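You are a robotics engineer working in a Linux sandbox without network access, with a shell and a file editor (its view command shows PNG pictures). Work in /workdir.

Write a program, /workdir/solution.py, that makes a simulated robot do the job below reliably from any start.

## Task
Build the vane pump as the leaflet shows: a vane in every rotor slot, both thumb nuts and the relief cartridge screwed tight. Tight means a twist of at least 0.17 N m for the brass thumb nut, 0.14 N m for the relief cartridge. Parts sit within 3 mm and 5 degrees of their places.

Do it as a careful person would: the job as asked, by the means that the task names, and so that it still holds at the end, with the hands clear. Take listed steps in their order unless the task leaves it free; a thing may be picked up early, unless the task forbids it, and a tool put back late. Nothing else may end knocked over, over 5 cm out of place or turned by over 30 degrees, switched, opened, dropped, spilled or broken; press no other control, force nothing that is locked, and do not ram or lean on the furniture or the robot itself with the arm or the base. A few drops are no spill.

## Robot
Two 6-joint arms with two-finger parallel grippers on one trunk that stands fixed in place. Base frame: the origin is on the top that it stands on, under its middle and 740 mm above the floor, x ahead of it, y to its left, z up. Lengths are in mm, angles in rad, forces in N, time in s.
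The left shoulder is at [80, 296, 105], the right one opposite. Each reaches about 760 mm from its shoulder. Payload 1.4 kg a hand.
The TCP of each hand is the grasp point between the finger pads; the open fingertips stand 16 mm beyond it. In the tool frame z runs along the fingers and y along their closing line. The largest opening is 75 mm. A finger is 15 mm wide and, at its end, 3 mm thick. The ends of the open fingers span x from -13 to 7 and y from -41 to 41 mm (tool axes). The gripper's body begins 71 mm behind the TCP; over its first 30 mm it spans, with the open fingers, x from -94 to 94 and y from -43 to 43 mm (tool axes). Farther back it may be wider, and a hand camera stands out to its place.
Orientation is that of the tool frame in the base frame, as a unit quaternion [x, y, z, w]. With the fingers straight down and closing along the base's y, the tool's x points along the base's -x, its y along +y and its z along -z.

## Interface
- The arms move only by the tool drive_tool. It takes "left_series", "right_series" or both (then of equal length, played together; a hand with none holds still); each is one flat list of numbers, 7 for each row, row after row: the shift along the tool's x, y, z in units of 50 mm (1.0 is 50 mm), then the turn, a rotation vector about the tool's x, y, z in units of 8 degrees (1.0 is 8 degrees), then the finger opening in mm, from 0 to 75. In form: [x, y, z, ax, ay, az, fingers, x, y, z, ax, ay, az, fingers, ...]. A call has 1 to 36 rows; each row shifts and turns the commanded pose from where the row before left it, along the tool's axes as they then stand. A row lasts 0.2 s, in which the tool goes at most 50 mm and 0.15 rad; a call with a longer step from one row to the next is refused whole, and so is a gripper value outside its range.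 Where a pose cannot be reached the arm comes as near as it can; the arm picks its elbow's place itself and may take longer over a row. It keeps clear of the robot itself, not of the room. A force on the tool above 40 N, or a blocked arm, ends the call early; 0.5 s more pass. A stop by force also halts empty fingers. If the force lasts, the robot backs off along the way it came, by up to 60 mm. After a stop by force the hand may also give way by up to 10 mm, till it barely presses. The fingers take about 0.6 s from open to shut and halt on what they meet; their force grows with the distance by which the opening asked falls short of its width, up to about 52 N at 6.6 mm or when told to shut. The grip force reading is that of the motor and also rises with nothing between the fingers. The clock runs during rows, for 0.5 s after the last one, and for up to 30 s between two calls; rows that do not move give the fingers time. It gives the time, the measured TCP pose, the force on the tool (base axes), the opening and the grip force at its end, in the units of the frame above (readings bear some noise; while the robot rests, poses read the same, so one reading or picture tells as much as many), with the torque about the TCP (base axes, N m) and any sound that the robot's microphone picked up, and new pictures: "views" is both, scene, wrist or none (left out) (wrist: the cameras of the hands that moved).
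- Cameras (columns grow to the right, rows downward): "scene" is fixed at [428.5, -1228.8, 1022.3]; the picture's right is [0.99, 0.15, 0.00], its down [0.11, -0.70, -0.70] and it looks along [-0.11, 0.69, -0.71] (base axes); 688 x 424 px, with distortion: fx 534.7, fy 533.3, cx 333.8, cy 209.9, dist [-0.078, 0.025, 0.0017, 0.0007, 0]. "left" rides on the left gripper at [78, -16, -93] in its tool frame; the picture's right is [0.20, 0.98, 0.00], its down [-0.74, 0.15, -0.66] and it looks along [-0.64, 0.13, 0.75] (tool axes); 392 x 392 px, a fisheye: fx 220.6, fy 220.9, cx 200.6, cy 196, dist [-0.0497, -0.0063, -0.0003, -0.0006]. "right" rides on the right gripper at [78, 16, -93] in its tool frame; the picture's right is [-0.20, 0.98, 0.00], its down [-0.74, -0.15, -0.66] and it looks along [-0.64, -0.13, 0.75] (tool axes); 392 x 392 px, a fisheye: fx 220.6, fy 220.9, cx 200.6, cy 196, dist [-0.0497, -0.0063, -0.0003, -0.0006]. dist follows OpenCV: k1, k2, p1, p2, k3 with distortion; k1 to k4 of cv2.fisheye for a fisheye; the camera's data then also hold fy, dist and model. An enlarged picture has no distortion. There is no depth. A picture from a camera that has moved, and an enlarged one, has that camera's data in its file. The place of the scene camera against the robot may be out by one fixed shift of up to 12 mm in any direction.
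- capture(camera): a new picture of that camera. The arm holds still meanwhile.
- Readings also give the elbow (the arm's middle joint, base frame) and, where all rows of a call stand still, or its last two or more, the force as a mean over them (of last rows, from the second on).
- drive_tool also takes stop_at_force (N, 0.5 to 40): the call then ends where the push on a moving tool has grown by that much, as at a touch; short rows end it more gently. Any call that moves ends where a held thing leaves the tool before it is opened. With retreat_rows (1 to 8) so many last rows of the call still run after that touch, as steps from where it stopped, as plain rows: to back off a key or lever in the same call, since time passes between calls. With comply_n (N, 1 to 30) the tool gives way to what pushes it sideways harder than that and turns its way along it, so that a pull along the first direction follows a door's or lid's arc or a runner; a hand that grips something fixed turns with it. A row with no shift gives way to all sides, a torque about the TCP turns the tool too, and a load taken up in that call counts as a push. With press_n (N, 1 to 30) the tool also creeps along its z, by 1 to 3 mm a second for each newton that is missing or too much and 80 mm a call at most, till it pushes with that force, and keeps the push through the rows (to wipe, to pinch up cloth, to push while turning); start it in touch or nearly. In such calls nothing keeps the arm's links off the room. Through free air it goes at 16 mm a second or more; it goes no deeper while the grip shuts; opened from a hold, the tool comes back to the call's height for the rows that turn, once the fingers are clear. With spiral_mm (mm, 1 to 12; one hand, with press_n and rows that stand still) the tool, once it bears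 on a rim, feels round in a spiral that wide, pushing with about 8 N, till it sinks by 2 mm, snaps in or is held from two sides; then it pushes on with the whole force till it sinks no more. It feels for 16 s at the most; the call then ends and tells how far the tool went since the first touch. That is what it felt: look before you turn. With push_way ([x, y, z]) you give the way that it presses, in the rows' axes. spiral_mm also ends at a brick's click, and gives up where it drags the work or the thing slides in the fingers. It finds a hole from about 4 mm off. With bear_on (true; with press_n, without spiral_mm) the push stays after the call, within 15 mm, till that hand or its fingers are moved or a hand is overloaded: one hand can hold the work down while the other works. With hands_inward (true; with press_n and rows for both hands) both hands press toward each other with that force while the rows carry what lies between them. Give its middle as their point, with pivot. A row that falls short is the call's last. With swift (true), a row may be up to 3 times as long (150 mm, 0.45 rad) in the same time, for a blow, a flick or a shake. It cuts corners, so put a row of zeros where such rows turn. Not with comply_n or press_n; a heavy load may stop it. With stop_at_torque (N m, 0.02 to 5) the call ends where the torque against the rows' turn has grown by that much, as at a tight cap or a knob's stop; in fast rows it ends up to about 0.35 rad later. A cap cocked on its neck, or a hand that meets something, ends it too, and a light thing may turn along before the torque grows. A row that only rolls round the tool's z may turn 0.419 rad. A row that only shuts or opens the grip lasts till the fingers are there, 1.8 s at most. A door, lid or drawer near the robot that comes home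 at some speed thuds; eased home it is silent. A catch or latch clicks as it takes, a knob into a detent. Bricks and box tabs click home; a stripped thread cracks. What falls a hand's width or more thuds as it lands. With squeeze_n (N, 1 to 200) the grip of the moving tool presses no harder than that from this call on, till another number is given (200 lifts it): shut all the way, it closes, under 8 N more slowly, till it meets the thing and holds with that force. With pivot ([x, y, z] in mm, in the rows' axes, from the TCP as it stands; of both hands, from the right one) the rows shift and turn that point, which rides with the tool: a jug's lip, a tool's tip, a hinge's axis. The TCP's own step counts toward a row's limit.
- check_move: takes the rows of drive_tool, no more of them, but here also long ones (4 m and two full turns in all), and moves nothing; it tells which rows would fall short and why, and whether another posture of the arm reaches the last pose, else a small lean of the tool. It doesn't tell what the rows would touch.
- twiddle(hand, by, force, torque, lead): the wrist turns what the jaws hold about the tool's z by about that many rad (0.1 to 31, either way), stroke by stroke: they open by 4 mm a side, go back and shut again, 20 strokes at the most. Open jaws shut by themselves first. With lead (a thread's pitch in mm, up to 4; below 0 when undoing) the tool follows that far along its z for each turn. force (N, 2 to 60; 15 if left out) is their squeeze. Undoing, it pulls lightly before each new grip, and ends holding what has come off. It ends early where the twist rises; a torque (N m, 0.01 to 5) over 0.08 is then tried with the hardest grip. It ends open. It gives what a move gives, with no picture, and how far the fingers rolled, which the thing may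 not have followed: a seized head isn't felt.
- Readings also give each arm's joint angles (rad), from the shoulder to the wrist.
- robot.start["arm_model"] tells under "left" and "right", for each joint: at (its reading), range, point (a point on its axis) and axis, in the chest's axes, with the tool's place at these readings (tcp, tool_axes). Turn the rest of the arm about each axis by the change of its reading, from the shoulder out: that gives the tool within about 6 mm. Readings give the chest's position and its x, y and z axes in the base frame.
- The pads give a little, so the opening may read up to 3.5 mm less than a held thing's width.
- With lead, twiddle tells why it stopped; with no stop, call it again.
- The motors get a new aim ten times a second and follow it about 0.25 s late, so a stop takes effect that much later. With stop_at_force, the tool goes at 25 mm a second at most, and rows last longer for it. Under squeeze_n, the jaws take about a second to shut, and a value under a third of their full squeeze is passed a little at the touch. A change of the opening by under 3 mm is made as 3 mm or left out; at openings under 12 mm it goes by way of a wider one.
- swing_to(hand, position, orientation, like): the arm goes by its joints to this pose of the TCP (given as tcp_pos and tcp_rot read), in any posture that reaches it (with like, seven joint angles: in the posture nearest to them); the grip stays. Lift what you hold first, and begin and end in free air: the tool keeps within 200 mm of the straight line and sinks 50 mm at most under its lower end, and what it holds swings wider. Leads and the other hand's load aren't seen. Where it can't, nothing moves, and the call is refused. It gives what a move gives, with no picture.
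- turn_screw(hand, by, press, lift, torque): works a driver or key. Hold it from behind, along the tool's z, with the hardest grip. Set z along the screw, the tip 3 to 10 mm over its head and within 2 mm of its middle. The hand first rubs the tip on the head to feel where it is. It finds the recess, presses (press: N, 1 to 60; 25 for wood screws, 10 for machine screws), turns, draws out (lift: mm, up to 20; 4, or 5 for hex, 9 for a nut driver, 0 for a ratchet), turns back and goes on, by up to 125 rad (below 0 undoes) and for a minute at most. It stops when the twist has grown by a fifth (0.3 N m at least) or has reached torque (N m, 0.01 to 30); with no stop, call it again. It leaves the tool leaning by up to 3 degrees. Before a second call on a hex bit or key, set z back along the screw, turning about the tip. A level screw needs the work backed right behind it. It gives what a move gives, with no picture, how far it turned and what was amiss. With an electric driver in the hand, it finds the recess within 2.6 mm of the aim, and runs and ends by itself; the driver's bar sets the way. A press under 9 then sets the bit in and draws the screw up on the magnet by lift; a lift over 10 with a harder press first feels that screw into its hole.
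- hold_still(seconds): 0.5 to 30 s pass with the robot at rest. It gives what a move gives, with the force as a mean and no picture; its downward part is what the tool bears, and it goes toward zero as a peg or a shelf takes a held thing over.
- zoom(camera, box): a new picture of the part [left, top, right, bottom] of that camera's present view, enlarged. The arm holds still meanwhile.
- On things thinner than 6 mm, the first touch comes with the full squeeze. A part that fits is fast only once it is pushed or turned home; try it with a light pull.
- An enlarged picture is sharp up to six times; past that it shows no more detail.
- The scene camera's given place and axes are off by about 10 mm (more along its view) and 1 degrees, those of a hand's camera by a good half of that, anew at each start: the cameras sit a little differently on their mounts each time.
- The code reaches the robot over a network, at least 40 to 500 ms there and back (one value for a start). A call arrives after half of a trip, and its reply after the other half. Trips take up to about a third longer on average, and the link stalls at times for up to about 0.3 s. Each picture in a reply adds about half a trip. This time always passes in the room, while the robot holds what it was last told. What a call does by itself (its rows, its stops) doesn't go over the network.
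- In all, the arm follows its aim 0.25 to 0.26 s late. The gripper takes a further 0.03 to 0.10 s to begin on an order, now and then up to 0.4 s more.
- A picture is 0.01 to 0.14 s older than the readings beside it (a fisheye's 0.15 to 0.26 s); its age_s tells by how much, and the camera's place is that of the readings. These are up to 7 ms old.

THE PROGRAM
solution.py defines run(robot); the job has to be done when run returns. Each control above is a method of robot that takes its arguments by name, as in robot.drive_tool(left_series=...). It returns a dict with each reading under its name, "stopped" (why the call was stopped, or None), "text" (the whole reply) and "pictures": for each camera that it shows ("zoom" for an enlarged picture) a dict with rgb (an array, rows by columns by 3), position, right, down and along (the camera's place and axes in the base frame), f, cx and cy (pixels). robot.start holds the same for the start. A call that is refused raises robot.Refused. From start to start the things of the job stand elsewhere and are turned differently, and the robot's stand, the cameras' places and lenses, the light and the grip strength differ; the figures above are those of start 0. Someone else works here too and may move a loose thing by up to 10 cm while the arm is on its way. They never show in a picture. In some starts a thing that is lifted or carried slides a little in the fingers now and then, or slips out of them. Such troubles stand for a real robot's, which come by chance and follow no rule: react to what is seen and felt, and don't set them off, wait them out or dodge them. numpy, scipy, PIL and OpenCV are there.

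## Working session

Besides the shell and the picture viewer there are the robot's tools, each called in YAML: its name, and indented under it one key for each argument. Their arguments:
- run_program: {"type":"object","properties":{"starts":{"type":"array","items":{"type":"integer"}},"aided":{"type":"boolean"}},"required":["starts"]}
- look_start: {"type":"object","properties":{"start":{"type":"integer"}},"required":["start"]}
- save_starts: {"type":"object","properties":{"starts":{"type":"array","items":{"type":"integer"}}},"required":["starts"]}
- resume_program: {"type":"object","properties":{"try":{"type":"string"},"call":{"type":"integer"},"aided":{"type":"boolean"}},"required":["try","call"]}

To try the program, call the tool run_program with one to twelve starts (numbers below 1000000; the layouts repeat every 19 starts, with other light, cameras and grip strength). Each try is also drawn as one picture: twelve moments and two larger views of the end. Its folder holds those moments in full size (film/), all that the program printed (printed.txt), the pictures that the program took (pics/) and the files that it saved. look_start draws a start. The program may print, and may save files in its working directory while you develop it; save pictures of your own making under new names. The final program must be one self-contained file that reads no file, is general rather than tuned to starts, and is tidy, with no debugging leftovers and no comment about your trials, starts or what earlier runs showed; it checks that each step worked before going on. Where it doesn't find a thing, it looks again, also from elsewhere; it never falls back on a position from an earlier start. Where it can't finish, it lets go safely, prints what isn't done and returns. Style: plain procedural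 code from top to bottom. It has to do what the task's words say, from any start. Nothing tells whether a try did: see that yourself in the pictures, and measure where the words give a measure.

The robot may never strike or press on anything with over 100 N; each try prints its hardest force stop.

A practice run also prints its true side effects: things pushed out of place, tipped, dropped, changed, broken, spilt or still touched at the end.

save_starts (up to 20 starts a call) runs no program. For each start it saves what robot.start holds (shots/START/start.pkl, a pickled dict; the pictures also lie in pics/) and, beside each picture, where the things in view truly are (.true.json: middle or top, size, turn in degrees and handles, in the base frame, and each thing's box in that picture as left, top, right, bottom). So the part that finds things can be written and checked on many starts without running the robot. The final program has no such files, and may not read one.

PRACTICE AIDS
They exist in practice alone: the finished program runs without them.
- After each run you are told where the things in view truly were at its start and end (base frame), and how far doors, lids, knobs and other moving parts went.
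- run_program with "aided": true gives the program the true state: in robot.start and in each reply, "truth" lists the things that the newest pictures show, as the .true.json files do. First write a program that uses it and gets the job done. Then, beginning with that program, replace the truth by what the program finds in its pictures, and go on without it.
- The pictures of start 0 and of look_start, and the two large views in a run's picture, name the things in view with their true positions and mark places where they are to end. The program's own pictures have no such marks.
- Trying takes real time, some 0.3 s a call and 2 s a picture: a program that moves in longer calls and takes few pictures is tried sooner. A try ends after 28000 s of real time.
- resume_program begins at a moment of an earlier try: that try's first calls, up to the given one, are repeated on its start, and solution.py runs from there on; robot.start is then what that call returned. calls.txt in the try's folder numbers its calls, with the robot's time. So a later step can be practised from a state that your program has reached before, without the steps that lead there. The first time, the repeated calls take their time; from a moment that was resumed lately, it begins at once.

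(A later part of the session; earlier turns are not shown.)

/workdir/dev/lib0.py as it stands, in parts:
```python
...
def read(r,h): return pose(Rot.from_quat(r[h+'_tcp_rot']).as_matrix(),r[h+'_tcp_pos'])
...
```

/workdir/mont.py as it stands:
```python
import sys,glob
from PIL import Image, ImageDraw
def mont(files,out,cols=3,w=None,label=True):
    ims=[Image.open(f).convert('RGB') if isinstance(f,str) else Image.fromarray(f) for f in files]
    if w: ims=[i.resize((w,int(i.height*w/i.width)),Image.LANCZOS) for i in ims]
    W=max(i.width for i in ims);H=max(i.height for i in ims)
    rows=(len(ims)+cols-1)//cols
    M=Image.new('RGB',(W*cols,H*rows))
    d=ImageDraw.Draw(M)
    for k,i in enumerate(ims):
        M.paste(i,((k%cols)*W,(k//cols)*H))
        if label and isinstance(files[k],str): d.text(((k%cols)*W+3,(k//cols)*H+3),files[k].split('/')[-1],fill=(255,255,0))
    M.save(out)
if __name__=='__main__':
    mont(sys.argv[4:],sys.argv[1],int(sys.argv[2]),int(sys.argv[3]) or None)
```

View /workdir/v/a.png

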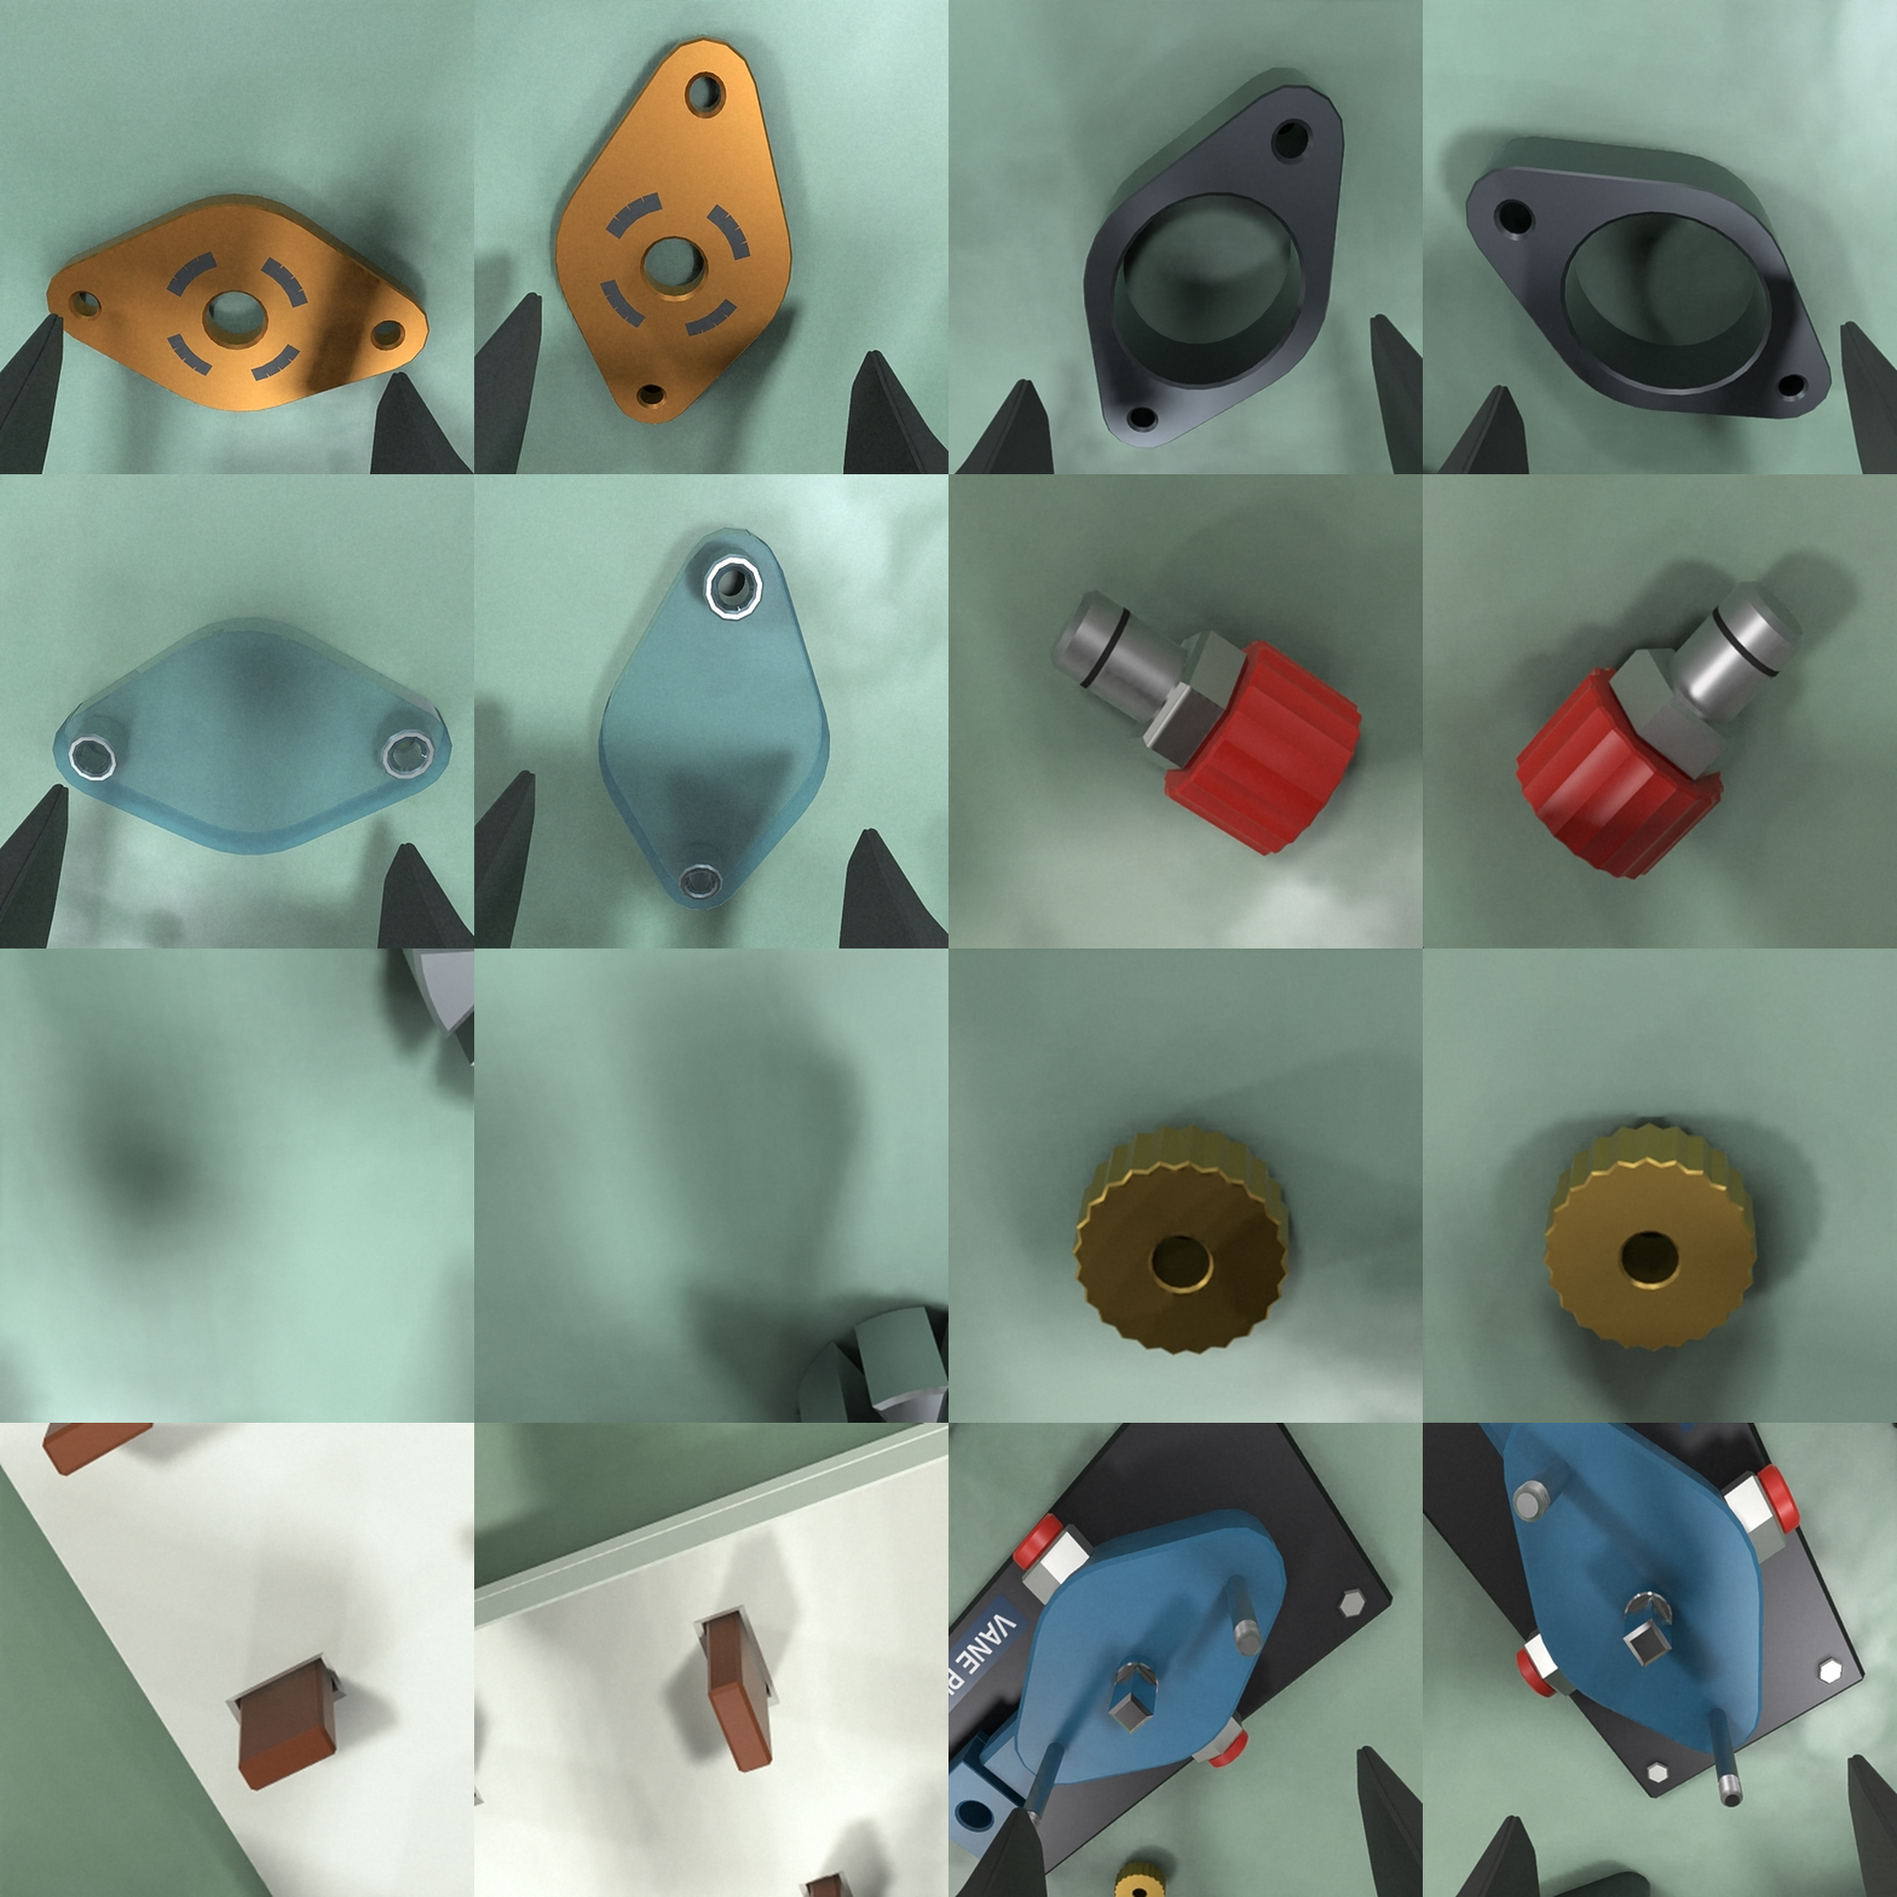

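```bash
cd /workdir; cat > src/a_geo.py <<'E'
import os

os.environ.setdefault('OPENBLAS_NUM_THREADS', '1')

from itertools import product
from types import SimpleNamespace as Record

import cv2
import numpy as np
from numpy.linalg import inv, norm
from scipy.spatial import ConvexHull

cv2.setNumThreads(1)
PI = np.pi
DEG = PI / 180
UP = np.array([0., 0., 1.])


# ---------------------------------------------------------------- poses

def pose(p=(0, 0, 0), turn=(0, 0, 0)):
    """A 4 x 4 pose from a place and a rotation vector."""
    T = np.eye(4)
    T[:3, :3] = cv2.Rodrigues(np.array(turn, float))[0]
    T[:3, 3] = p
    return T


def shift(x=0., y=0., z=0.):
    return pose((x, y, z))


def rot_x(a):
    return pose(turn=(a, 0, 0))


def rot_y(a):
    return pose(turn=(0, a, 0))


def rot_z(a):
    return pose(turn=(0, 0, a))


def twist(T):
    """The six numbers (place, rotation vector) that pose() makes T from."""
    R = T[:3, :3]
    w = np.array([R[2, 1] - R[1, 2], R[0, 2] - R[2, 0], R[1, 0] - R[0, 1]]) / 2
    s, c = norm(w), (np.trace(R) - 1) / 2
    if c < 0 and s < 1e-3:
        return np.r_[T[:3, 3], cv2.Rodrigues(R)[0].ravel()]
    return np.r_[T[:3, 3], w * (np.arctan2(s, c) / s if s > 1e-12 else 1)]


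def moved(T, points):
    return np.asarray(points, float) @ T[:3, :3].T + T[:3, 3]


def yaw_of(T):
    return np.arctan2(T[1, 0] - T[0, 1], T[0, 0] + T[1, 1])


def tilt_of(T):
    return np.arccos(np.clip(T[2, 2], -1, 1))


def wrap(a, period=2 * PI):
    return (a + period / 2) % period - period / 2


def unit(v):
    return v / (norm(v, axis=-1, keepdims=True) + 1e-12)


def blend(A, B, s):
    """The pose at the share s of the straight way from A to B."""
    d = twist(inv(A) @ B) * s
    return A @ pose(d[:3], d[3:])


# ---------------------------------------------------------------- shapes
# A shape is a list of convex solids and a table of points on its edges. A row of the table holds
# the point, the edge's direction, the normals of the two faces that meet there, and a flag for a
# crease; an edge that is no crease shows only where it is the outline.

def edge_rows(a, b, n1, n2, crease, step):
    n = max(1, int(round(norm(b - a) / step)))
    points = a + (b - a) * ((np.arange(n) + 0.5) / n)[:, None]
    return np.c_[points, np.tile(np.r_[unit(b - a), n1, n2, crease], (n, 1))]


def solid(*levels, step=2.):
    """The convex solid round some (outline, height) levels."""
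    points = np.vstack([np.c_[outline, np.full(len(outline), z)] for outline, z in levels])
    hull = ConvexHull(points)
    planes, rows = hull.equations, []
    for i, k in product(range(len(planes)), range(3)):
        j = hull.neighbors[i, k]
        cos = planes[i, :3] @ planes[j, :3]
        if j > i and cos < 0.9999:
            a, b = points[np.delete(hull.simplices[i], k)]
            rows.append(edge_rows(a, b, planes[i, :3], planes[j, :3], cos < 0.8, step))
    planes = planes[np.unique(planes.round(3) + 0., axis=0, return_index=True)[1]]
    return Record(solids=[(planes, points[hull.vertices])], edges=np.vstack(rows))


def mark(outline, z, normal=UP, step=2.):
    """A closed line on a face: a hole's rim or a print."""
    points = np.c_[outline, np.full(len(outline), z)]
    rows = [edge_rows(a, b, normal, normal, 1, step) for a, b in zip(points, np.roll(points, 1, 0))]
    return Record(solids=[], edges=np.vstack(rows))


def unmarked(shape):
    """The shape as something that only hides what lies behind it."""
    return Record(solids=shape.solids, edges=shape.edges[:0])


def placed(T, shape):
    R, e = T[:3, :3], shape.edges
    edges = np.c_[moved(T, e[:, :3]), e[:, 3:6] @ R.T, e[:, 6:9] @ R.T, e[:, 9:12] @ R.T, e[:, 12]]
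    back = inv(T)
    return Record(solids=[(planes @ back, moved(T, corners)) for planes, corners in shape.solids], edges=edges)


def joined(*shapes):
    return Record(solids=[s for shape in shapes for s in shape.solids],
                  edges=np.vstack([np.zeros((0, 13))] + [shape.edges for shape in shapes]))


def corners_of(shape):
    return np.vstack([corners for _, corners in shape.solids])


def circle(r, n=24, x=0., y=0., phase=0.):
    a = phase + np.arange(n) * 2 * PI / n
    return np.c_[x + r * np.cos(a), y + r * np.sin(a)]


def rectangle(length, width, x=0., y=0.):
    return np.array([[1, 1], [-1, 1], [-1, -1], [1, -1]]) * [length / 2, width / 2] + [x, y]


def bevelled(outline, z0, z1, bevel, step=2.):
    """A prism with bevelled top and bottom edges; outline(inset) gives its outline."""
    return solid((outline(bevel), z0), (outline(0), z0 + bevel), (outline(0), z1 - bevel), (outline(bevel), z1),
                 step=step)


def hidden(eye, points, solids, slack=0.3):
    """Which points are hidden from the eye by one of the solids."""
    span = norm(eye - points, axis=1)
    way = (eye - points) / span[:, None]
    out = np.zeros(len(points), bool)
    for planes, corners in solids:
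        middle = corners.mean(0)
        radius = norm(corners - middle, axis=1).max()
        along = ((middle - points) * way).sum(1)
        near = np.flatnonzero(~out & (along > -radius)
                              & (((middle - points) ** 2).sum(1) - along ** 2 < radius ** 2))
        if len(near):
            rate = way[near] @ planes[:, :3].T
            t = -(points[near] @ planes[:, :3].T + planes[:, 3] + 0.02) / np.where(abs(rate) < 1e-9, 1e-9, rate)
            enter = np.where(rate < -1e-9, t, 0).max(1).clip(0)
            leave = np.minimum(np.where(rate >= -1e-9, t, np.inf).min(1), span[near])
            out[near] = leave - enter > slack
    return out
E
cat > src/c_vision.py <<'E'


# ---------------------------------------------------------------- fitting shapes to pictures
# A view is an enlarged picture (which has no distortion) with the pose of its camera.

def make_view(picture, camera):
    rgb = np.asarray(picture['rgb'])[..., :3]
    return Record(rgb=rgb, T=camera, f=picture['f'], centre=np.array([picture['cx'], picture['cy']]), slopes=None)


def slopes(rgb, blur=0.7):
    smooth = cv2.GaussianBlur(np.asarray(rgb, np.float32), (0, 0), blur)
    return [cv2.Scharr(smooth, cv2.CV_32F, dx, 1 - dx, scale=1 / 32) for dx in (1, 0)]


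def project(view, points):
    d = (points - view.T[:3, 3]) @ view.T[:3, :3]
    return view.centre + view.f * d[..., :2] / np.maximum(d[..., 2:], 1e-3)


def in_picture(view, uv, margin=2):
    return ((uv > margin) & (uv < np.array(view.rgb.shape[1::-1]) - 1 - margin)).all(-1)


def sample(image, uv):
    uv = np.asarray(uv, np.float32)
    return cv2.remap(image, uv[..., 0], uv[..., 1], cv2.INTER_LINEAR, borderMode=cv2.BORDER_REPLICATE)


def seen_edges(eye, shape, T, screens=()):
    """The rows of the shape's edge table that show to the eye when the shape is at T."""
    back = inv(T)
    e = shape.edges
    to_eye = unit(moved(back, eye) - e[:, :3])
    a, b = (to_eye * e[:, 6:9]).sum(1), (to_eye * e[:, 9:12]).sum(1)
    e = e[(a * b < 0) | ((e[:, 12] > 0) & (a > 0.08) & (b > 0.08))]
    e = e[~hidden(moved(back, eye), e[:, :3], shape.solids)]
    return e[~hidden(eye, moved(T, e[:, :3]), [s for screen in screens for s in screen.solids])]


def image_edges(view, rows, T, reach):
    """For each edge row: the picture's edges across it, as (offsets in pixels, strengths)."""
    if view.slopes is None:
        view.slopes = slopes(view.rgb)
    points = moved(T, rows[:, :3])
    uv = project(view, points)
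    along = unit(project(view, points + 0.1 * rows[:, 3:6] @ T[:3, :3].T) - uv)
    across = along[:, ::-1] * [1, -1]
    steps = np.arange(-reach - 1, reach + 2)
    where = uv[:, None] + steps[:, None] * across[:, None]
    gx, gy = (sample(g, where) for g in view.slopes)
    nx, ny = across[:, 0, None, None], across[:, 1, None, None]
    g, skew = norm(gx * nx + gy * ny, axis=2), norm(gy * nx - gx * ny, axis=2)[:, 1:-1]
    left, mid, right = g[:, :-2], g[:, 1:-1], g[:, 2:]
    peak = (mid > left) & (mid >= right) & in_picture(view, where[:, 1:-1], 1)
    offsets = steps[1:-1] + np.where(peak, 0.5 * (left - right) / np.minimum(left + right - 2 * mid, -1e-6), 0)
    clear = np.maximum(mid - 1.2 * skew - 1.5, 0) * peak
    return uv, across, offsets, clear / (clear + 4)


def edge_terms(view, rows, T, reach):
    """image_edges(), with how each edge moves across itself as T changes."""
    uv, across, offsets, strengths = image_edges(view, rows, T, reach)
    to_camera = inv(view.T) @ T
    d = moved(to_camera, rows[:, :3])
    pull = np.c_[across, -(across * d[:, :2]).sum(1) / d[:, 2]] * view.f / d[:, 2:] @ to_camera[:3, :3]
    return np.c_[pull, np.cross(rows[:, :3], pull)], offsets, strengths


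def fit(views, shape, T, spread, screens=(), widths=(5, 3, 2, 1.3, 0.9, 0.7), anchor=None):
    """Moves the shape from T till its edges lie on those of the views.

    spread is how far (mm and rad, in the shape's axes) it may plausibly be from the anchor, or
    from T. The result holds the pose, the share of its edges that were found, their number, and
    the covariance of the pose.
    """
    anchor = T if anchor is None else anchor
    prior = np.diag(1 / np.asarray(spread, float) ** 2)
    result = Record(T=T, score=0., count=0, cov=inv(prior))
    for width in widths:
        terms = []
        for view in views:
            rows = seen_edges(view.T[:3, 3], shape, T, screens)
            rows = rows[in_picture(view, project(view, moved(T, rows[:, :3])))]
            if len(rows):
                terms.append(edge_terms(view, rows, T, int(2.5 * width + 1.5)))
        if not terms:
            return result
        J, offsets, strengths = (np.vstack(t) for t in zip(*terms))
        away, step = twist(inv(anchor) @ T), np.zeros(6)
        for _ in range(6):
            near = strengths * np.exp(-0.5 * ((offsets - (J @ step)[:, None]) / width) ** 2)
            near /= near.sum(1, keepdims=True) + 0.15
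            noise = width ** 2 * max(1., len(J) / 150)
            info = (J.T * near.sum(1)) @ J / noise + prior
            step = np.linalg.solve(info, J.T @ (near * offsets).sum(1) / noise - prior @ away)
        T = T @ pose(step[:3], step[3:])
        found = (strengths * np.exp(-0.5 * ((offsets - (J @ step)[:, None]) / 0.9) ** 2)).max(1)
        result = Record(T=T, score=found.mean(), count=len(J), cov=inv(info))
    return result


def top_view(view, centre, half, z, grain):
    """The picture as seen from above on the level z, and which of its pixels are real."""
    ticks = np.arange(-int(half / grain), int(half / grain) + 1) * grain
    x, y = np.meshgrid(centre[0] + ticks, centre[1] + ticks)
    uv = project(view, np.dstack([x, y, np.full_like(x, z)]))
    shrink = grain * view.f / norm(view.T[:3, 3] - [*centre[:2], z])
    rgb = cv2.GaussianBlur(view.rgb, (0, 0), 0.35 * shrink) if shrink > 1.5 else view.rgb
    return sample(rgb, uv.clip(-9, 2000)), in_picture(view, uv)


def direction_maps(rgb, real):
    """For each of 12 directions, how clearly an edge of that direction runs near each pixel."""
    gx, gy = slopes(rgb)
    xx, xy, yy = (gx * gx).sum(2), (gx * gy).sum(2), (gy * gy).sum(2)
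    size = np.sqrt(np.hypot(xx - yy, 2 * xy))
    angle = 0.5 * np.arctan2(2 * xy, xx - yy)
    ridge = size > 0.75 * cv2.dilate(size, np.ones((3, 3)))
    clear = np.maximum(size - 1.5, 0) * ridge * real
    clear = clear / (clear + 6)
    maps = []
    for k in range(12):
        m = (clear * np.cos(angle - k * PI / 12) ** 12).astype(np.float32)
        m = cv2.GaussianBlur(cv2.dilate(m, np.ones((2, 2)), anchor=(k % 2, k % 2)), (0, 0), 0.9)
        maps.append(m - 0.5 * cv2.blur(m, (15, 15)))
    return maps


def search(view, shape, T, radius, turns, grain, screens=(), keep=3):
    """The best poses for the shape within radius of T, level with it and turned by one of turns."""
    eye = view.T[:3, 3]
    corners = moved(T, corners_of(shape))
    z = corners[:, 2].mean()
    layouts = []
    for turn in turns:
        U = pose(T[:3, 3], (0, 0, turn)) @ shift(*-T[:3, 3]) @ T
        rows = seen_edges(eye, shape, U, screens)
        rows = rows[::len(rows) // 250 + 1]
        ends = [moved(U, rows[:, :3] + s * rows[:, 3:6]) - eye for s in (0, 0.1)]
        a, b = (eye[:2] + e[:, :2] * (z - eye[2]) / np.minimum(e[:, 2:], -1) for e in ends)
        directions = np.round(np.arctan2((a - b)[:, 0], (b - a)[:, 1]) / (PI / 12)).astype(int) % 12
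        layouts.append((U, np.round((a - T[:2, 3]) / grain).astype(int).clip(-300, 300), directions))
    r = int(radius / grain) + 1
    n = r + max(abs(cells).max(initial=0) for _, cells, _ in layouts) + 1
    maps = direction_maps(*top_view(view, T[:2, 3], (n + 0.5) * grain, z, grain))
    scores = np.zeros((len(layouts), 2 * r + 1, 2 * r + 1), np.float32)
    for score, (_, cells, directions) in zip(scores, layouts):
        for (i, j), k in zip(cells + n - r, directions):
            score += maps[k][j:j + 2 * r + 1, i:i + 2 * r + 1]
        score /= max(len(cells), 1)
    best = []
    for _ in range(keep):
        k, j, i = np.unravel_index(scores.argmax(), scores.shape)
        best.append((scores[k, j, i], shift((i - r) * grain, (j - r) * grain) @ layouts[k][0]))
        scores[max(k - 2, 0):k + 3, max(j - 4, 0):j + 5, max(i - 4, 0):i + 5] = -1
    return best
E
cat > dev/dv.py <<'E'
# development helpers: loads the source modules into one namespace
import sys,glob,pickle,time
sys.path.insert(0,'/workdir')
for _f in sorted(glob.glob('/workdir/src/*.py')): exec(compile(open(_f).read(),_f,'exec'),globals())
from mont import mont
from scipy.spatial.transform import Rotation as Rot
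np.set_printoptions(precision=2,suppress=True,linewidth=200)
def cam0(c):
    T=np.eye(4);T[:3,:3]=Rot.from_matrix(np.c_[c['right'],c['down'],c['along']]).as_matrix();T[:3,3]=c['position'];return T
def rd(r,h):
    T=np.eye(4);T[:3,:3]=Rot.from_quat(r[h+'_tcp_rot']).as_matrix();T[:3,3]=r[h+'_tcp_pos'];return T
def V(s): return make_view(s['pic'],cam0(s['pic']))
def draw(view,items,screens=(),up=2,crop=None):
    im=cv2.resize(view.rgb,None,fx=up,fy=up,interpolation=cv2.INTER_CUBIC)
    for k,(shape,T) in enumerate(items):
        rows=seen_edges(view.T[:3,3],shape,T,screens)
        for u in project(view,moved(T,rows[:,:3])):
            u=(u+0.5)*up-0.5
            if 0<=u[0]<im.shape[1]-1 and 0<=u[1]<im.shape[0]-1:
                im[int(round(u[1])),int(round(u[0]))]=[(255,0,255),(255,255,0),(0,255,255)][k%3]
    return im
def rect(view,T,half,z,grain):
    v=Record(rgb=view.rgb,T=inv(T)@view.T,f=view.f,centre=view.centre)
    return top_view(v,np.zeros(2),half,z,grain)[0]
def load(n): return pickle.load(open(f'/workdir/runs/{n}/data.pkl','rb'))
def truthT(t):
    return pose([t['centre'][0],t['centre'][1],t['foot_top_z'][0]],(0,0,t['yaw']*DEG))
E
python3 - <<'E'
exec(open('/workdir/dev/dv.py').read())
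for n in ['007_start1','007_start10','007_start4','008_start3','008_start9']:
    d=load(n);print(n,[(s['tag'],int(s['pic']['f'])) for s in d['shots']][::2], d['shots'][0]['h'])
print(d['shots'][0]['truth'] and d['shots'][0]['truth'].keys() if isinstance(d['shots'][0]['truth'],dict) else d['shots'][0]['truth'])
print({k:v for k,v in d['shots'][0]['pic'].items() if k!='rgb'})
print([ (t['name'],t['centre'],t['size'],t['yaw']) for t in (d['start']['truth']['things'] if isinstance(d['start']['truth'],dict) else d['start']['truth'])][-4:])
E
```

```text
007_start1 [('plate', 495), ('plate', 489), ('cover', 499), ('cover', 493), ('cart', 906), ('cart', 917), ('pump', 493), ('pump', 488), ('port', 892), ('port', 894)] left
007_start10 [('nut', 1148), ('nut', 1140), ('pump', 464), ('pump', 485), ('port', 890), ('port', 885)] right
007_start4 [('plate', 490), ('plate', 489), ('tray', 376), ('tray', 379), ('vane', 1214), ('vane', 1182), ('pump', 469), ('pump', 491), ('port', 920), ('port', 897)] left
008_start3 [('ring', 514), ('ring', 505), ('rotor', 923), ('rotor', 917)] right
008_start9 [('cart', 924), ('cart', 906)] right
[{'name': 'bronze port plate', 'centre': [282.0, 169.0, 4.0], 'size': [100.0, 60.0, 8.0], 'yaw': 113.0, 'tilt': 0, 'foot_top_z': [0.0, 8.0]}, {'name': 'cam ring', 'centre': [432.0, -95.0, 12.0], 'size': [100.0, 60.0, 24.0], 'yaw': 47.0, 'tilt': 0, 'foot_top_z': [0.0, 24.0]}, {'name': 'slotted rotor', 'centre': [126.0, -46.0, 12.0], 'size': [42.0, 42.0, 24.0], 'yaw': -75.0, 'tilt': 0, 'foot_top_z': [0.0, 24.0]}, {'name': 'pump vane', 'centre': [178.0, -232.0, 16.0], 'size': [11.0, 4.0, 24.0], 'yaw': 14.0, 'tilt': 0, 'foot_top_z': [4.0, 28.0]}, {'name': 'pump vane', 'centre': [188.0, -271.0, 16.0], 'size': [11.0, 4.0, 24.0], 'yaw': 14.0, 'tilt': 0, 'foot_top_z':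 [4.0, 28.0]}, {'name': 'pump vane', 'centre': [197.0, -309.0, 16.0], 'size': [11.0, 4.0, 24.0], 'yaw': 14.0, 'tilt': 0, 'foot_top_z': [4.0, 28.0]}, {'name': 'pump vane', 'centre': [207.0, -348.0, 16.0], 'size': [11.0, 4.0, 24.0], 'yaw': 14.0, 'tilt': 0, 'foot_top_z': [4.0, 28.0]}, {'name': 'pump vane', 'centre': [217.0, -222.0, 16.0], 'size': [11.0, 4.0, 24.0], 'yaw': 14.0, 'tilt': 0, 'foot_top_z': [4.0, 28.0]}, {'name': 'pump vane', 'centre': [226.0, -261.0, 16.0], 'size': [11.0, 4.0, 24.0], 'yaw': 14.0, 'tilt': 0, 'foot_top_z': [4.0, 28.0]}, {'name': 'pump vane', 'centre': [236.0, -300.0, 16.0], 'size': [11.0, 4.0, 24.0], 'yaw': 14.0, 'tilt': 0, 'foot_top_z': [4.0, 28.0]}, {'name': 'pump vane', 'centre': [245.0, -339.0, 16.0], 'size': [11.0, 4.0, 24.0], 'yaw': 14.0, 'tilt': 0, 'foot_top_z': [4.0, 28.0]}, {'name': 'clear pump cover', 'centre': [237.0, 323.0, 6.0], 'size': [100.0, 60.0, 12.0], 'yaw': 28.0, 'tilt': 0, 'foot_top_z': [0.0, 12.0]}, {'name': 'brass thumb nut', 'centre': [451.0, -455.0, 7.0], 'size': [25.0, 25.0, 13.0], 'yaw': 3.0, 'tilt': 0, 'foot_top_z': [0.0, 13.0]}, {'name': 'brass thumb nut', 'centre': [123.0, -432.0, 7.0], 'size': [25.0, 25.0, 13.0], 'yaw': 10.0, 'tilt': 0, 'foot_top_z': [0.0, 13.0]}, {'name': 'relief cartridge', 'centre': [326.0, -256.0, 13.0], 'size': [26.0, 26.0, 42.0], 'yaw': -27.0, 'tilt': 90, 'foot_top_z': [0.0, 26.0]}, {'name': 'vane holder', 'centre': [212.0, -285.0, 6.0], 'size': [160.0, 70.0, 12.0], 'yaw': -76.0, 'tilt': 0, 'foot_top_z': [0.0, 12.0]}]
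{'position': array([ 312. , -187.5,  162.3]), 'right': array([0.97, 0.24, 0.01]), 'down': array([ 0.18, -0.74,  0.65]), 'along': array([ 0.17, -0.63, -0.76]), 'f': 924.6, 'cx': 218.3, 'cy': 473.3, 'age_s': 0.201}
[('brass thumb nut', [451.0, -455.0, 7.0], [25.0, 25.0, 13.0], 3.0), ('brass thumb nut', [123.0, -432.0, 7.0], [25.0, 25.0, 13.0], 10.0), ('relief cartridge', [326.0, -256.0, 13.0], [26.0, 26.0, 42.0], -27.0), ('cartridge holder', [365.0, -425.0, 9.0], [50.0, 50.0, 18.0], -90.0)]
```

```bash
cd /workdir; cat > dev/t1.py <<'E'
exec(open('/workdir/dev/dv.py').read())
def lozenge(inset=0,r=30,e=10,n=24,m=12):
    pts=np.vstack([circle(r-inset,n),circle(e-inset,m,40),circle(e-inset,m,-40)])
    return pts[ConvexHull(pts).vertices]
def holes(z,r=3.5,R=4.5): return joined(*[mark(circle(R,16,x),z) for x in(-40,40)])
M=dict(plate=joined(bevelled(lozenge,0,8,0.4),holes(8),mark(circle(8.3,24),8)),
       ring=joined(bevelled(lozenge,0,24,0.4),holes(24)),
       cover=joined(bevelled(lozenge,0,6,0.4),*[mark(circle(6,12,x),12) for x in(-40,40)]))
names=dict(plate='bronze port plate',ring='cam ring',cover='clear pump cover')
H=dict(plate=8,ring=24,cover=6)
ims=[]
for n in ['007_start1','007_start4','008_start3']:
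    d=load(n);tr=d['start']['truth']
    for i,s in enumerate(d['shots']):
        if s['tag'] in M:
            v=V(s);T0=truthT([t for t in tr if t['name']==names[s['tag']]][0])
            t=time.time()
            b=search(v,M[s['tag']],T0,30,np.arange(-12,13,3)*DEG,1.0)
            t1=time.time()
            r=fit([v],M[s['tag']],b[0][1],[5,5,8,.08,.08,.08])
            e=twist(r.T@inv(T0));dp=r.T[:3,3]-T0[:3,3]
            print(n,s['tag'],[round(float(x[0]),2) for x in b],'score %.2f n %d'%(r.score,r.count),dp,e[3:]/DEG,np.sqrt(np.diag(r.cov))*[1,1,1,57,57,57],'%.2f %.2f'%(t1-t,time.time()-t1))
            if i%4==0 and n!='007_start4':
                im=rect(v,r.T,52,H[s['tag']],0.1)[200:-200]
                for k in range(-50,51,10):
                    im[::8,520+k*10]=(255,0,255)
                    if abs(k)<=30: im[320+k*10,::8]=(255,0,255)
                ims.append(im)
mont(ims,'v/a.png',1)
print(repr(s['pic']['right'].tolist()))
E
python3 dev/t1.py
```

```text
007_start1 plate [0.46, 0.29, 0.25] score 0.54 n 357 [  0.39 -10.74  -2.03] [-0.59 -5.65  3.75] [0.05 0.1  0.16 0.22 0.25 0.18] 0.06 0.03
007_start1 plate [0.41, 0.25, 0.24] score 0.57 n 336 [-1.41 -9.82 -4.71] [-0.3  -3.73  3.21] [0.05 0.08 0.17 0.27 0.25 0.14] 0.05 0.03
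007_start1 plate [0.45, 0.28, 0.23] score 0.55 n 307 [  1.26 -10.47  -6.29] [-3.3  -4.73  3.29] [0.06 0.04 0.15 0.39 0.25 0.08] 0.05 0.02
007_start1 plate [0.39, 0.27, 0.26] score 0.50 n 340 [ 4.87 -9.56 -3.05] [-4.16 -3.78  4.31] [0.04 0.09 0.16 0.25 0.27 0.17] 0.05 0.03
007_start1 cover [0.34, 0.22, 0.21] score 0.38 n 294 [ 2.89  1.44 -0.53] [-11.03  -5.55   2.85] [0.06 0.05 0.15 0.37 0.41 0.13] 0.05 0.02
007_start1 cover [0.33, 0.28, 0.2] score 0.41 n 319 [-0.66  1.3  -1.23] [ 0.58 -8.35  4.88] [0.06 0.06 0.19 0.41 0.33 0.14] 0.04 0.02
007_start1 cover [0.34, 0.28, 0.24] score 0.50 n 300 [ 2.38  2.   -1.93] [ 1.97 -4.82  3.81] [0.06 0.03 0.16 0.39 0.22 0.1 ] 0.05 0.02
007_start1 cover [0.26, 0.21, 0.17] score 0.30 n 326 [5.06 4.47 0.01] [ 4.97 -3.83  4.71] [0.06 0.08 0.2  0.33 0.32 0.17] 0.04 0.03
007_start4 plate [0.33, 0.28, 0.27] score 0.49 n 336 [-0.04 -5.05  5.72] [-0.64 -0.32 -2.05] [0.05 0.08 0.17 0.25 0.24 0.15] 0.04 0.02
007_start4 plate [0.32, 0.26, 0.23] score 0.54 n 305 [-4.61 -0.13  4.08] [-4.17  0.62 -0.66] [0.06 0.03 0.14 0.33 0.23 0.07] 0.05 0.03
007_start4 plate [0.32, 0.27, 0.26] score 0.50 n 328 [-10.6   -2.06   6.12] [-3.22  1.94 -1.15] [0.05 0.06 0.15 0.24 0.22 0.11] 0.04 0.03
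007_start4 plate [0.31, 0.28, 0.26] score 0.48 n 357 [-11.28  -8.93   8.34] [-3.06  2.4  -0.45] [0.04 0.07 0.11 0.2  0.19 0.14] 0.05 0.03
008_start3 ring [0.41, 0.26, 0.22] score 0.51 n 323 [ 4.93  2.51 -2.33] [-1.64 -3.17 -3.94] [0.08 0.08 0.13 0.22 0.21 0.09] 0.05 0.03
008_start3 ring [0.38, 0.21, 0.21] score 0.50 n 349 [ 1.33  2.3  -0.62] [-0.94 -1.59 -2.83] [0.05 0.07 0.1  0.14 0.2  0.12] 0.05 0.03
008_start3 ring [0.39, 0.28, 0.21] score 0.51 n 328 [1.35 2.02 0.6 ] [ 1.32 -0.48 -2.09] [0.06 0.08 0.13 0.15 0.21 0.12] 0.04 0.02
008_start3 ring [0.38, 0.22, 0.22] score 0.47 n 301 [2.47 2.5  0.92] [ 3.81 -2.22 -2.06] [0.09 0.06 0.13 0.21 0.18 0.08] 0.05 0.03
[-0.8407, -0.5414, 0.0138]
```

View /workdir/v/a.png

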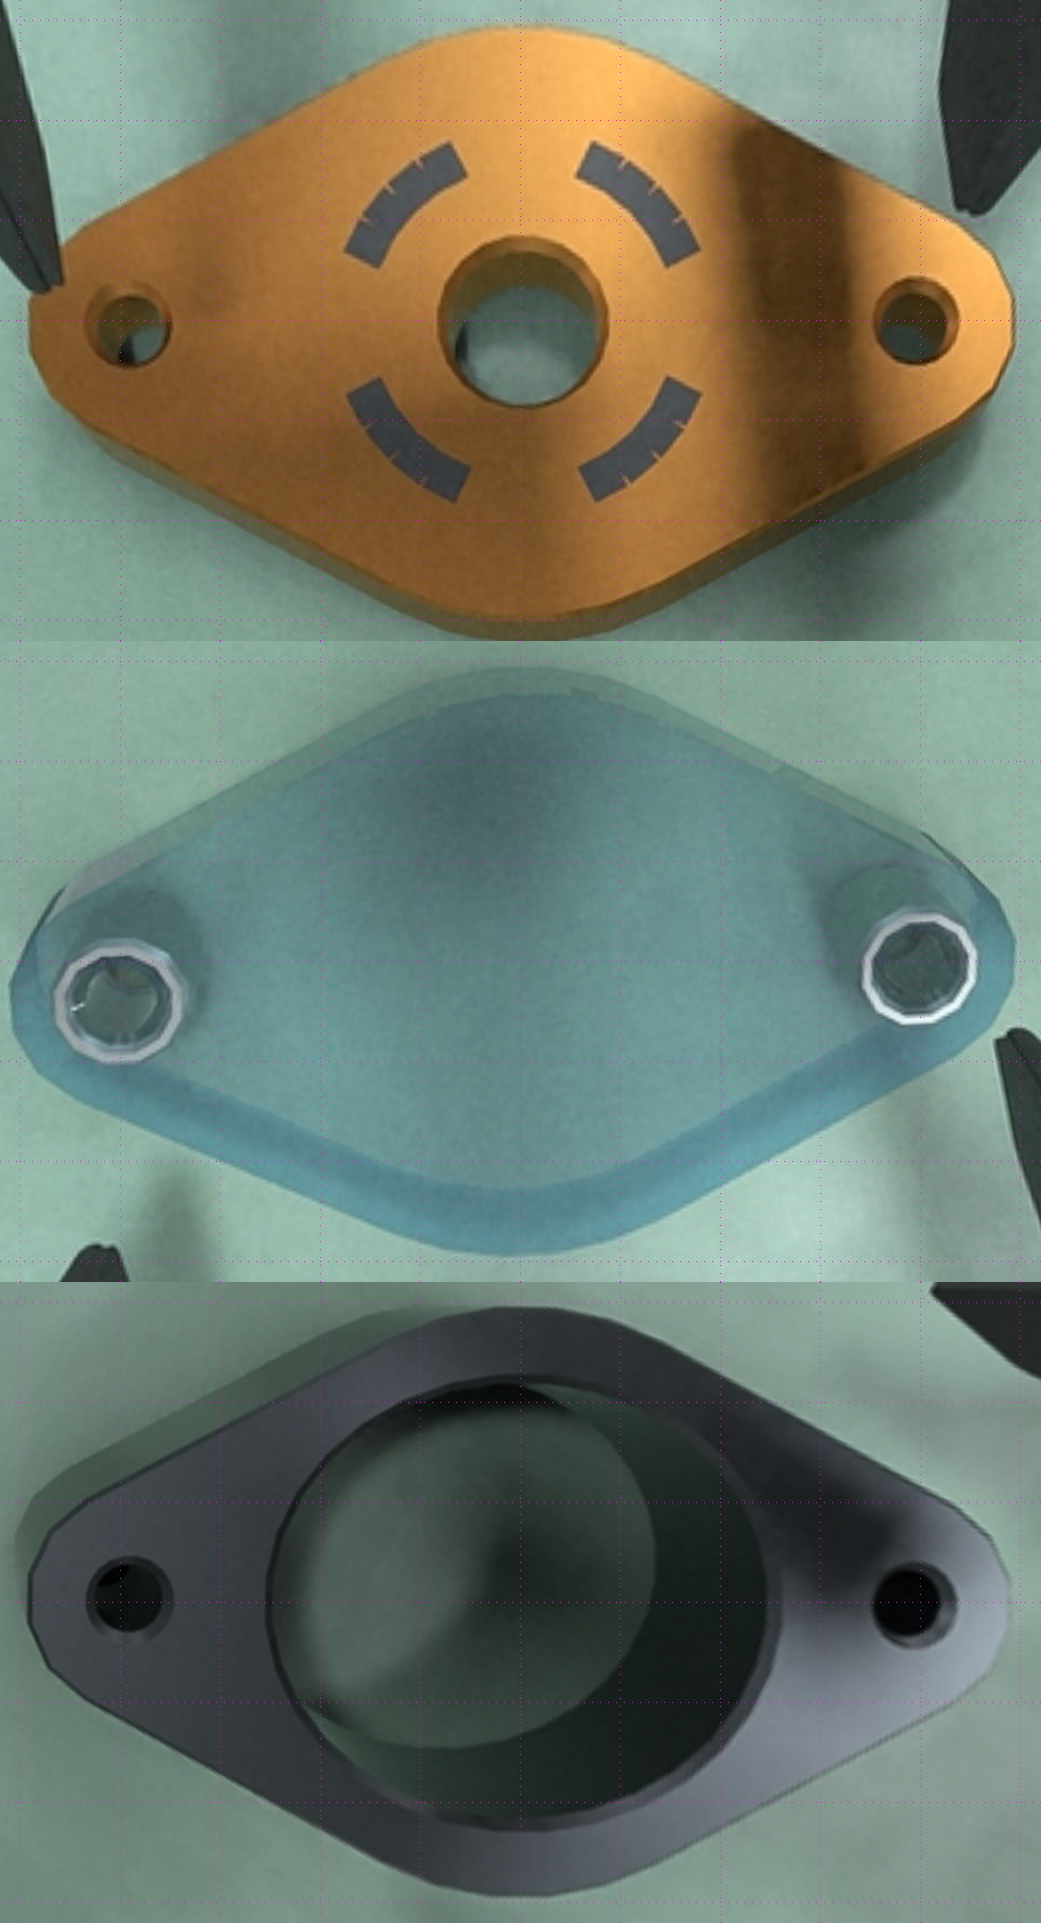

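```bash
cd /workdir; cat >> dev/dv.py <<'E'
from scipy.spatial import cKDTree
def fitdims(build,P,free,obs,spread=(5,5,8,.1,.1,.1),widths=(3,2,1.5,1.2,1,.8,.7,.7,.6,.6),sig=1.0,verbose=True):
    """obs: list of Record(views,T,screens,[arg],[spread],[anchor]); build(P,arg)->shape"""
    P=dict(P);P0=dict(P);n=len(free)
    for w in widths:
        cache={}
        def shapes(arg):
            if arg not in cache:
                s=build(P,arg);ds=[]
                for k in free:
                    Q=dict(P);Q[k]+=1e-3;e=build(Q,arg).edges
                    ds.append((cKDTree(np.c_[e[:,:3],abs(e[:,3:6])]),e))
                cache[arg]=(s,ds)
            return cache[arg]
        data=[]
        for o in obs:
            s,ds=shapes(getattr(o,'arg',None));terms=[]
            for v in o.views:
                rows=seen_edges(v.T[:3,3],s,o.T,o.screens)
                rows=rows[in_picture(v,project(v,moved(o.T,rows[:,:3])))]
                if not len(rows): continue
                J,off,st=edge_terms(v,rows,o.T,int(2.5*w+1.5))
                K=[]
                for tree,e in ds:
                    dist,j=tree.query(np.c_[rows[:,:3],abs(rows[:,3:6])])
                    K.append(((e[j,:3]-rows[:,:3])*J[:,:3]).sum(1)/1e-3*(dist<0.3))
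                terms.append((J,np.array(K).reshape(n,len(J)).T,off,st))
            data.append([np.vstack(t) for t in zip(*terms)])
        dP=np.zeros(n);steps=[np.zeros(6) for o in obs]
        for _ in range(8):
            A=np.eye(n)/sig**2;b=-np.array([P[k]-P0[k] for k in free])/sig**2;keep=[];sc=[]
            for o,(J,K,off,st),x in zip(obs,data,steps):
                res=off-(J@x+K@dP)[:,None]
                near=st*np.exp(-.5*(res/w)**2);near/=near.sum(1,keepdims=True)+.15
                o.score=(st*np.exp(-.5*(res/.9)**2)).max(1).mean()
                W=near.sum(1)/w**2;y=(near*off).sum(1)/w**2
                pr=np.diag(1/np.array(getattr(o,'spread',spread),float)**2)
                H=(J.T*W)@J+pr;B=(J.T*W)@K;g=J.T@y
                if hasattr(o,'anchor'): g=g-pr@twist(inv(o.anchor)@o.T)
                Hi=inv(H)
                A+=(K.T*W)@K-B.T@Hi@B;b+=K.T@y-B.T@Hi@g;keep.append((Hi,B,g))
            dP=np.linalg.solve(A,b);steps=[Hi@(g-B@dP) for Hi,B,g in keep]
        for k,x in zip(free,dP): P[k]+=x
        for o,x in zip(obs,steps): o.T=o.T@pose(x[:3],x[3:])
    if verbose: print('score %.3f'%np.mean([o.score for o in obs]),' '.join('%s=%.2f(%.2f)'%(k,P[k],s) for k,s in zip(free,np.sqrt(np.diag(inv(A))))))
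    return P
E
cat > dev/t2.py <<'E'
exec(open('/workdir/dev/dv.py').read())
def loz(P,inset=0,n=24,m=12):
    pts=np.vstack([circle((P['r']-inset)/np.cos(PI/n),n,phase=PI/n*P['ph']),*[circle((P['e']-inset)/np.cos(PI/m),m,x,phase=PI/m) for x in(-40,40)]])
    return pts[ConvexHull(pts).vertices]
def bore(outline,z,b,step=2.):
    # rim, bevel foot
    return joined(mark(outline(b),z,step=step),mark(outline(0),z-b,step=step))
def facing(outline,z,step=2.):
    pts=np.c_[outline,np.full(len(outline),z)];rows=[]
    for a,b in zip(pts,np.roll(pts,-1,0)):
        n=unit(np.cross(UP,b-a));rows.append(edge_rows(a,b,unit(n+UP),unit(n+UP),1,step))
    return Record(solids=[],edges=np.vstack(rows))
def build(P,kind):
    body=bevelled(lambda i:loz(P,i),0,P['h'],P['b'])
    h=P['h']
    s=[body]
    if kind=='cover': return joined(body,*[mark(circle(P[k]/np.cos(PI/12),12,x,phase=PI/12*P['ph2']),P['hs']) for x in(-40,40) for k in('R','R2')])
    s+=[mark(circle(P['R'],16,x),h) for x in(-40,40)]
    if kind=='plate':
        s+=[mark(circle(P['C'],24),h)]
        for q in range(4):
            a=q*PI/2+PI/4+np.linspace(-1,1,5)*P['arc']*DEG
            s+=[mark(np.r_[np.c_[np.cos(a),np.sin(a)]*P['a0'],(np.c_[np.cos(a),np.sin(a)]*P['a1'])[::-1]],h)]
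    else: s+=[mark(circle(1,36)*[P['A'],P['B']],h)]
    return joined(*s)
names=dict(plate='bronze port plate',ring='cam ring',cover='clear pump cover')
base=dict(r=30,e=10,ph=0,b=.4,R=4.4,C=8.6,a0=15.3,a1=19.2,arc=24,A=26,B=23,R2=4.8,hs=12,ph2=0)
ims=[]
for kind,h,free in [('plate',8,'r e b h R C a0 a1 arc'),('ring',24,'r e b h R A B'),('cover',11,'r e b h hs R R2')]:
  for ph in (0,1):
    P=dict(base,h=h,ph=ph)
    if kind=='cover': P['R']=6;P['ph2']=ph
    obs=[]
    for n in ['007_start1','007_start4','008_start3']:
        d=load(n);tr=d['start']['truth']
        for i,s in enumerate(d['shots']):
            if s['tag']==kind:
                v=V(s);T0=truthT([t for t in tr if t['name']==names[kind]][0]);M=build(P,kind)
                b=search(v,M,T0,30,np.arange(-12,13,3)*DEG,1.0)
                obs.append(Record(views=[v],T=fit([v],M,b[0][1],[5,5,8,.08,.08,.08]).T,screens=[],arg=kind,T0=T0))
    P=fitdims(build,P,free.split(),obs)
  print([ (twist(o.T@inv(o.T0))[3:]/DEG).round(1).tolist() for o in obs])
  ims+=[draw(o.views[0],[(build(P,kind),o.T)]) for o in obs[:2]]
mont(ims,'v/a.png',2)
E
python3 dev/t2.py
```

```text
score 0.672 r=30.31(0.02) e=11.29(0.02) b=0.01(0.01) h=9.43(0.08) R=3.70(0.02) C=9.03(0.02) a0=15.91(0.02) a1=20.08(0.02) arc=24.02(0.06)
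score 0.670 r=30.40(0.02) e=11.34(0.02) b=0.01(0.01) h=9.31(0.08) R=3.69(0.02) C=9.03(0.02) a0=15.93(0.02) a1=20.09(0.02) arc=24.02(0.06)
[[-1.6, -4.8, 3.0], [-1.5, -4.1, 3.7], [-2.0, -4.4, 3.4], [-2.6, -4.8, 3.8], [-2.3, 0.5, -1.2], [-2.1, 1.5, -1.0], [-2.1, 1.6, -0.9], [-3.2, 1.4, -0.9]]
score 0.661 r=30.21(0.03) e=11.45(0.03) b=0.02(0.01) h=25.97(0.16) R=3.65(0.03) A=27.23(0.03) B=23.77(0.03)
score 0.655 r=30.30(0.03) e=11.44(0.03) b=0.02(0.01) h=25.76(0.15) R=3.59(0.03) A=27.29(0.03) B=23.78(0.03)
[[0.1, -1.7, -3.5], [0.5, -1.6, -2.5], [0.2, -1.7, -2.5], [0.4, -1.5, -2.4]]
score 0.605 r=30.39(0.03) e=11.45(0.03) b=0.02(0.02) h=12.02(0.13) hs=13.54(0.14) R=5.70(0.03) R2=5.58(0.02)
score 0.599 r=30.40(0.03) e=11.48(0.02) b=0.03(0.02) h=12.19(0.14) hs=13.67(0.14) R=5.59(0.02) R2=5.60(0.02)
[[0.5, -5.4, 3.0], [-0.3, -3.8, 3.3], [3.6, -3.0, 3.8], [1.4, -4.4, 3.3]]
```

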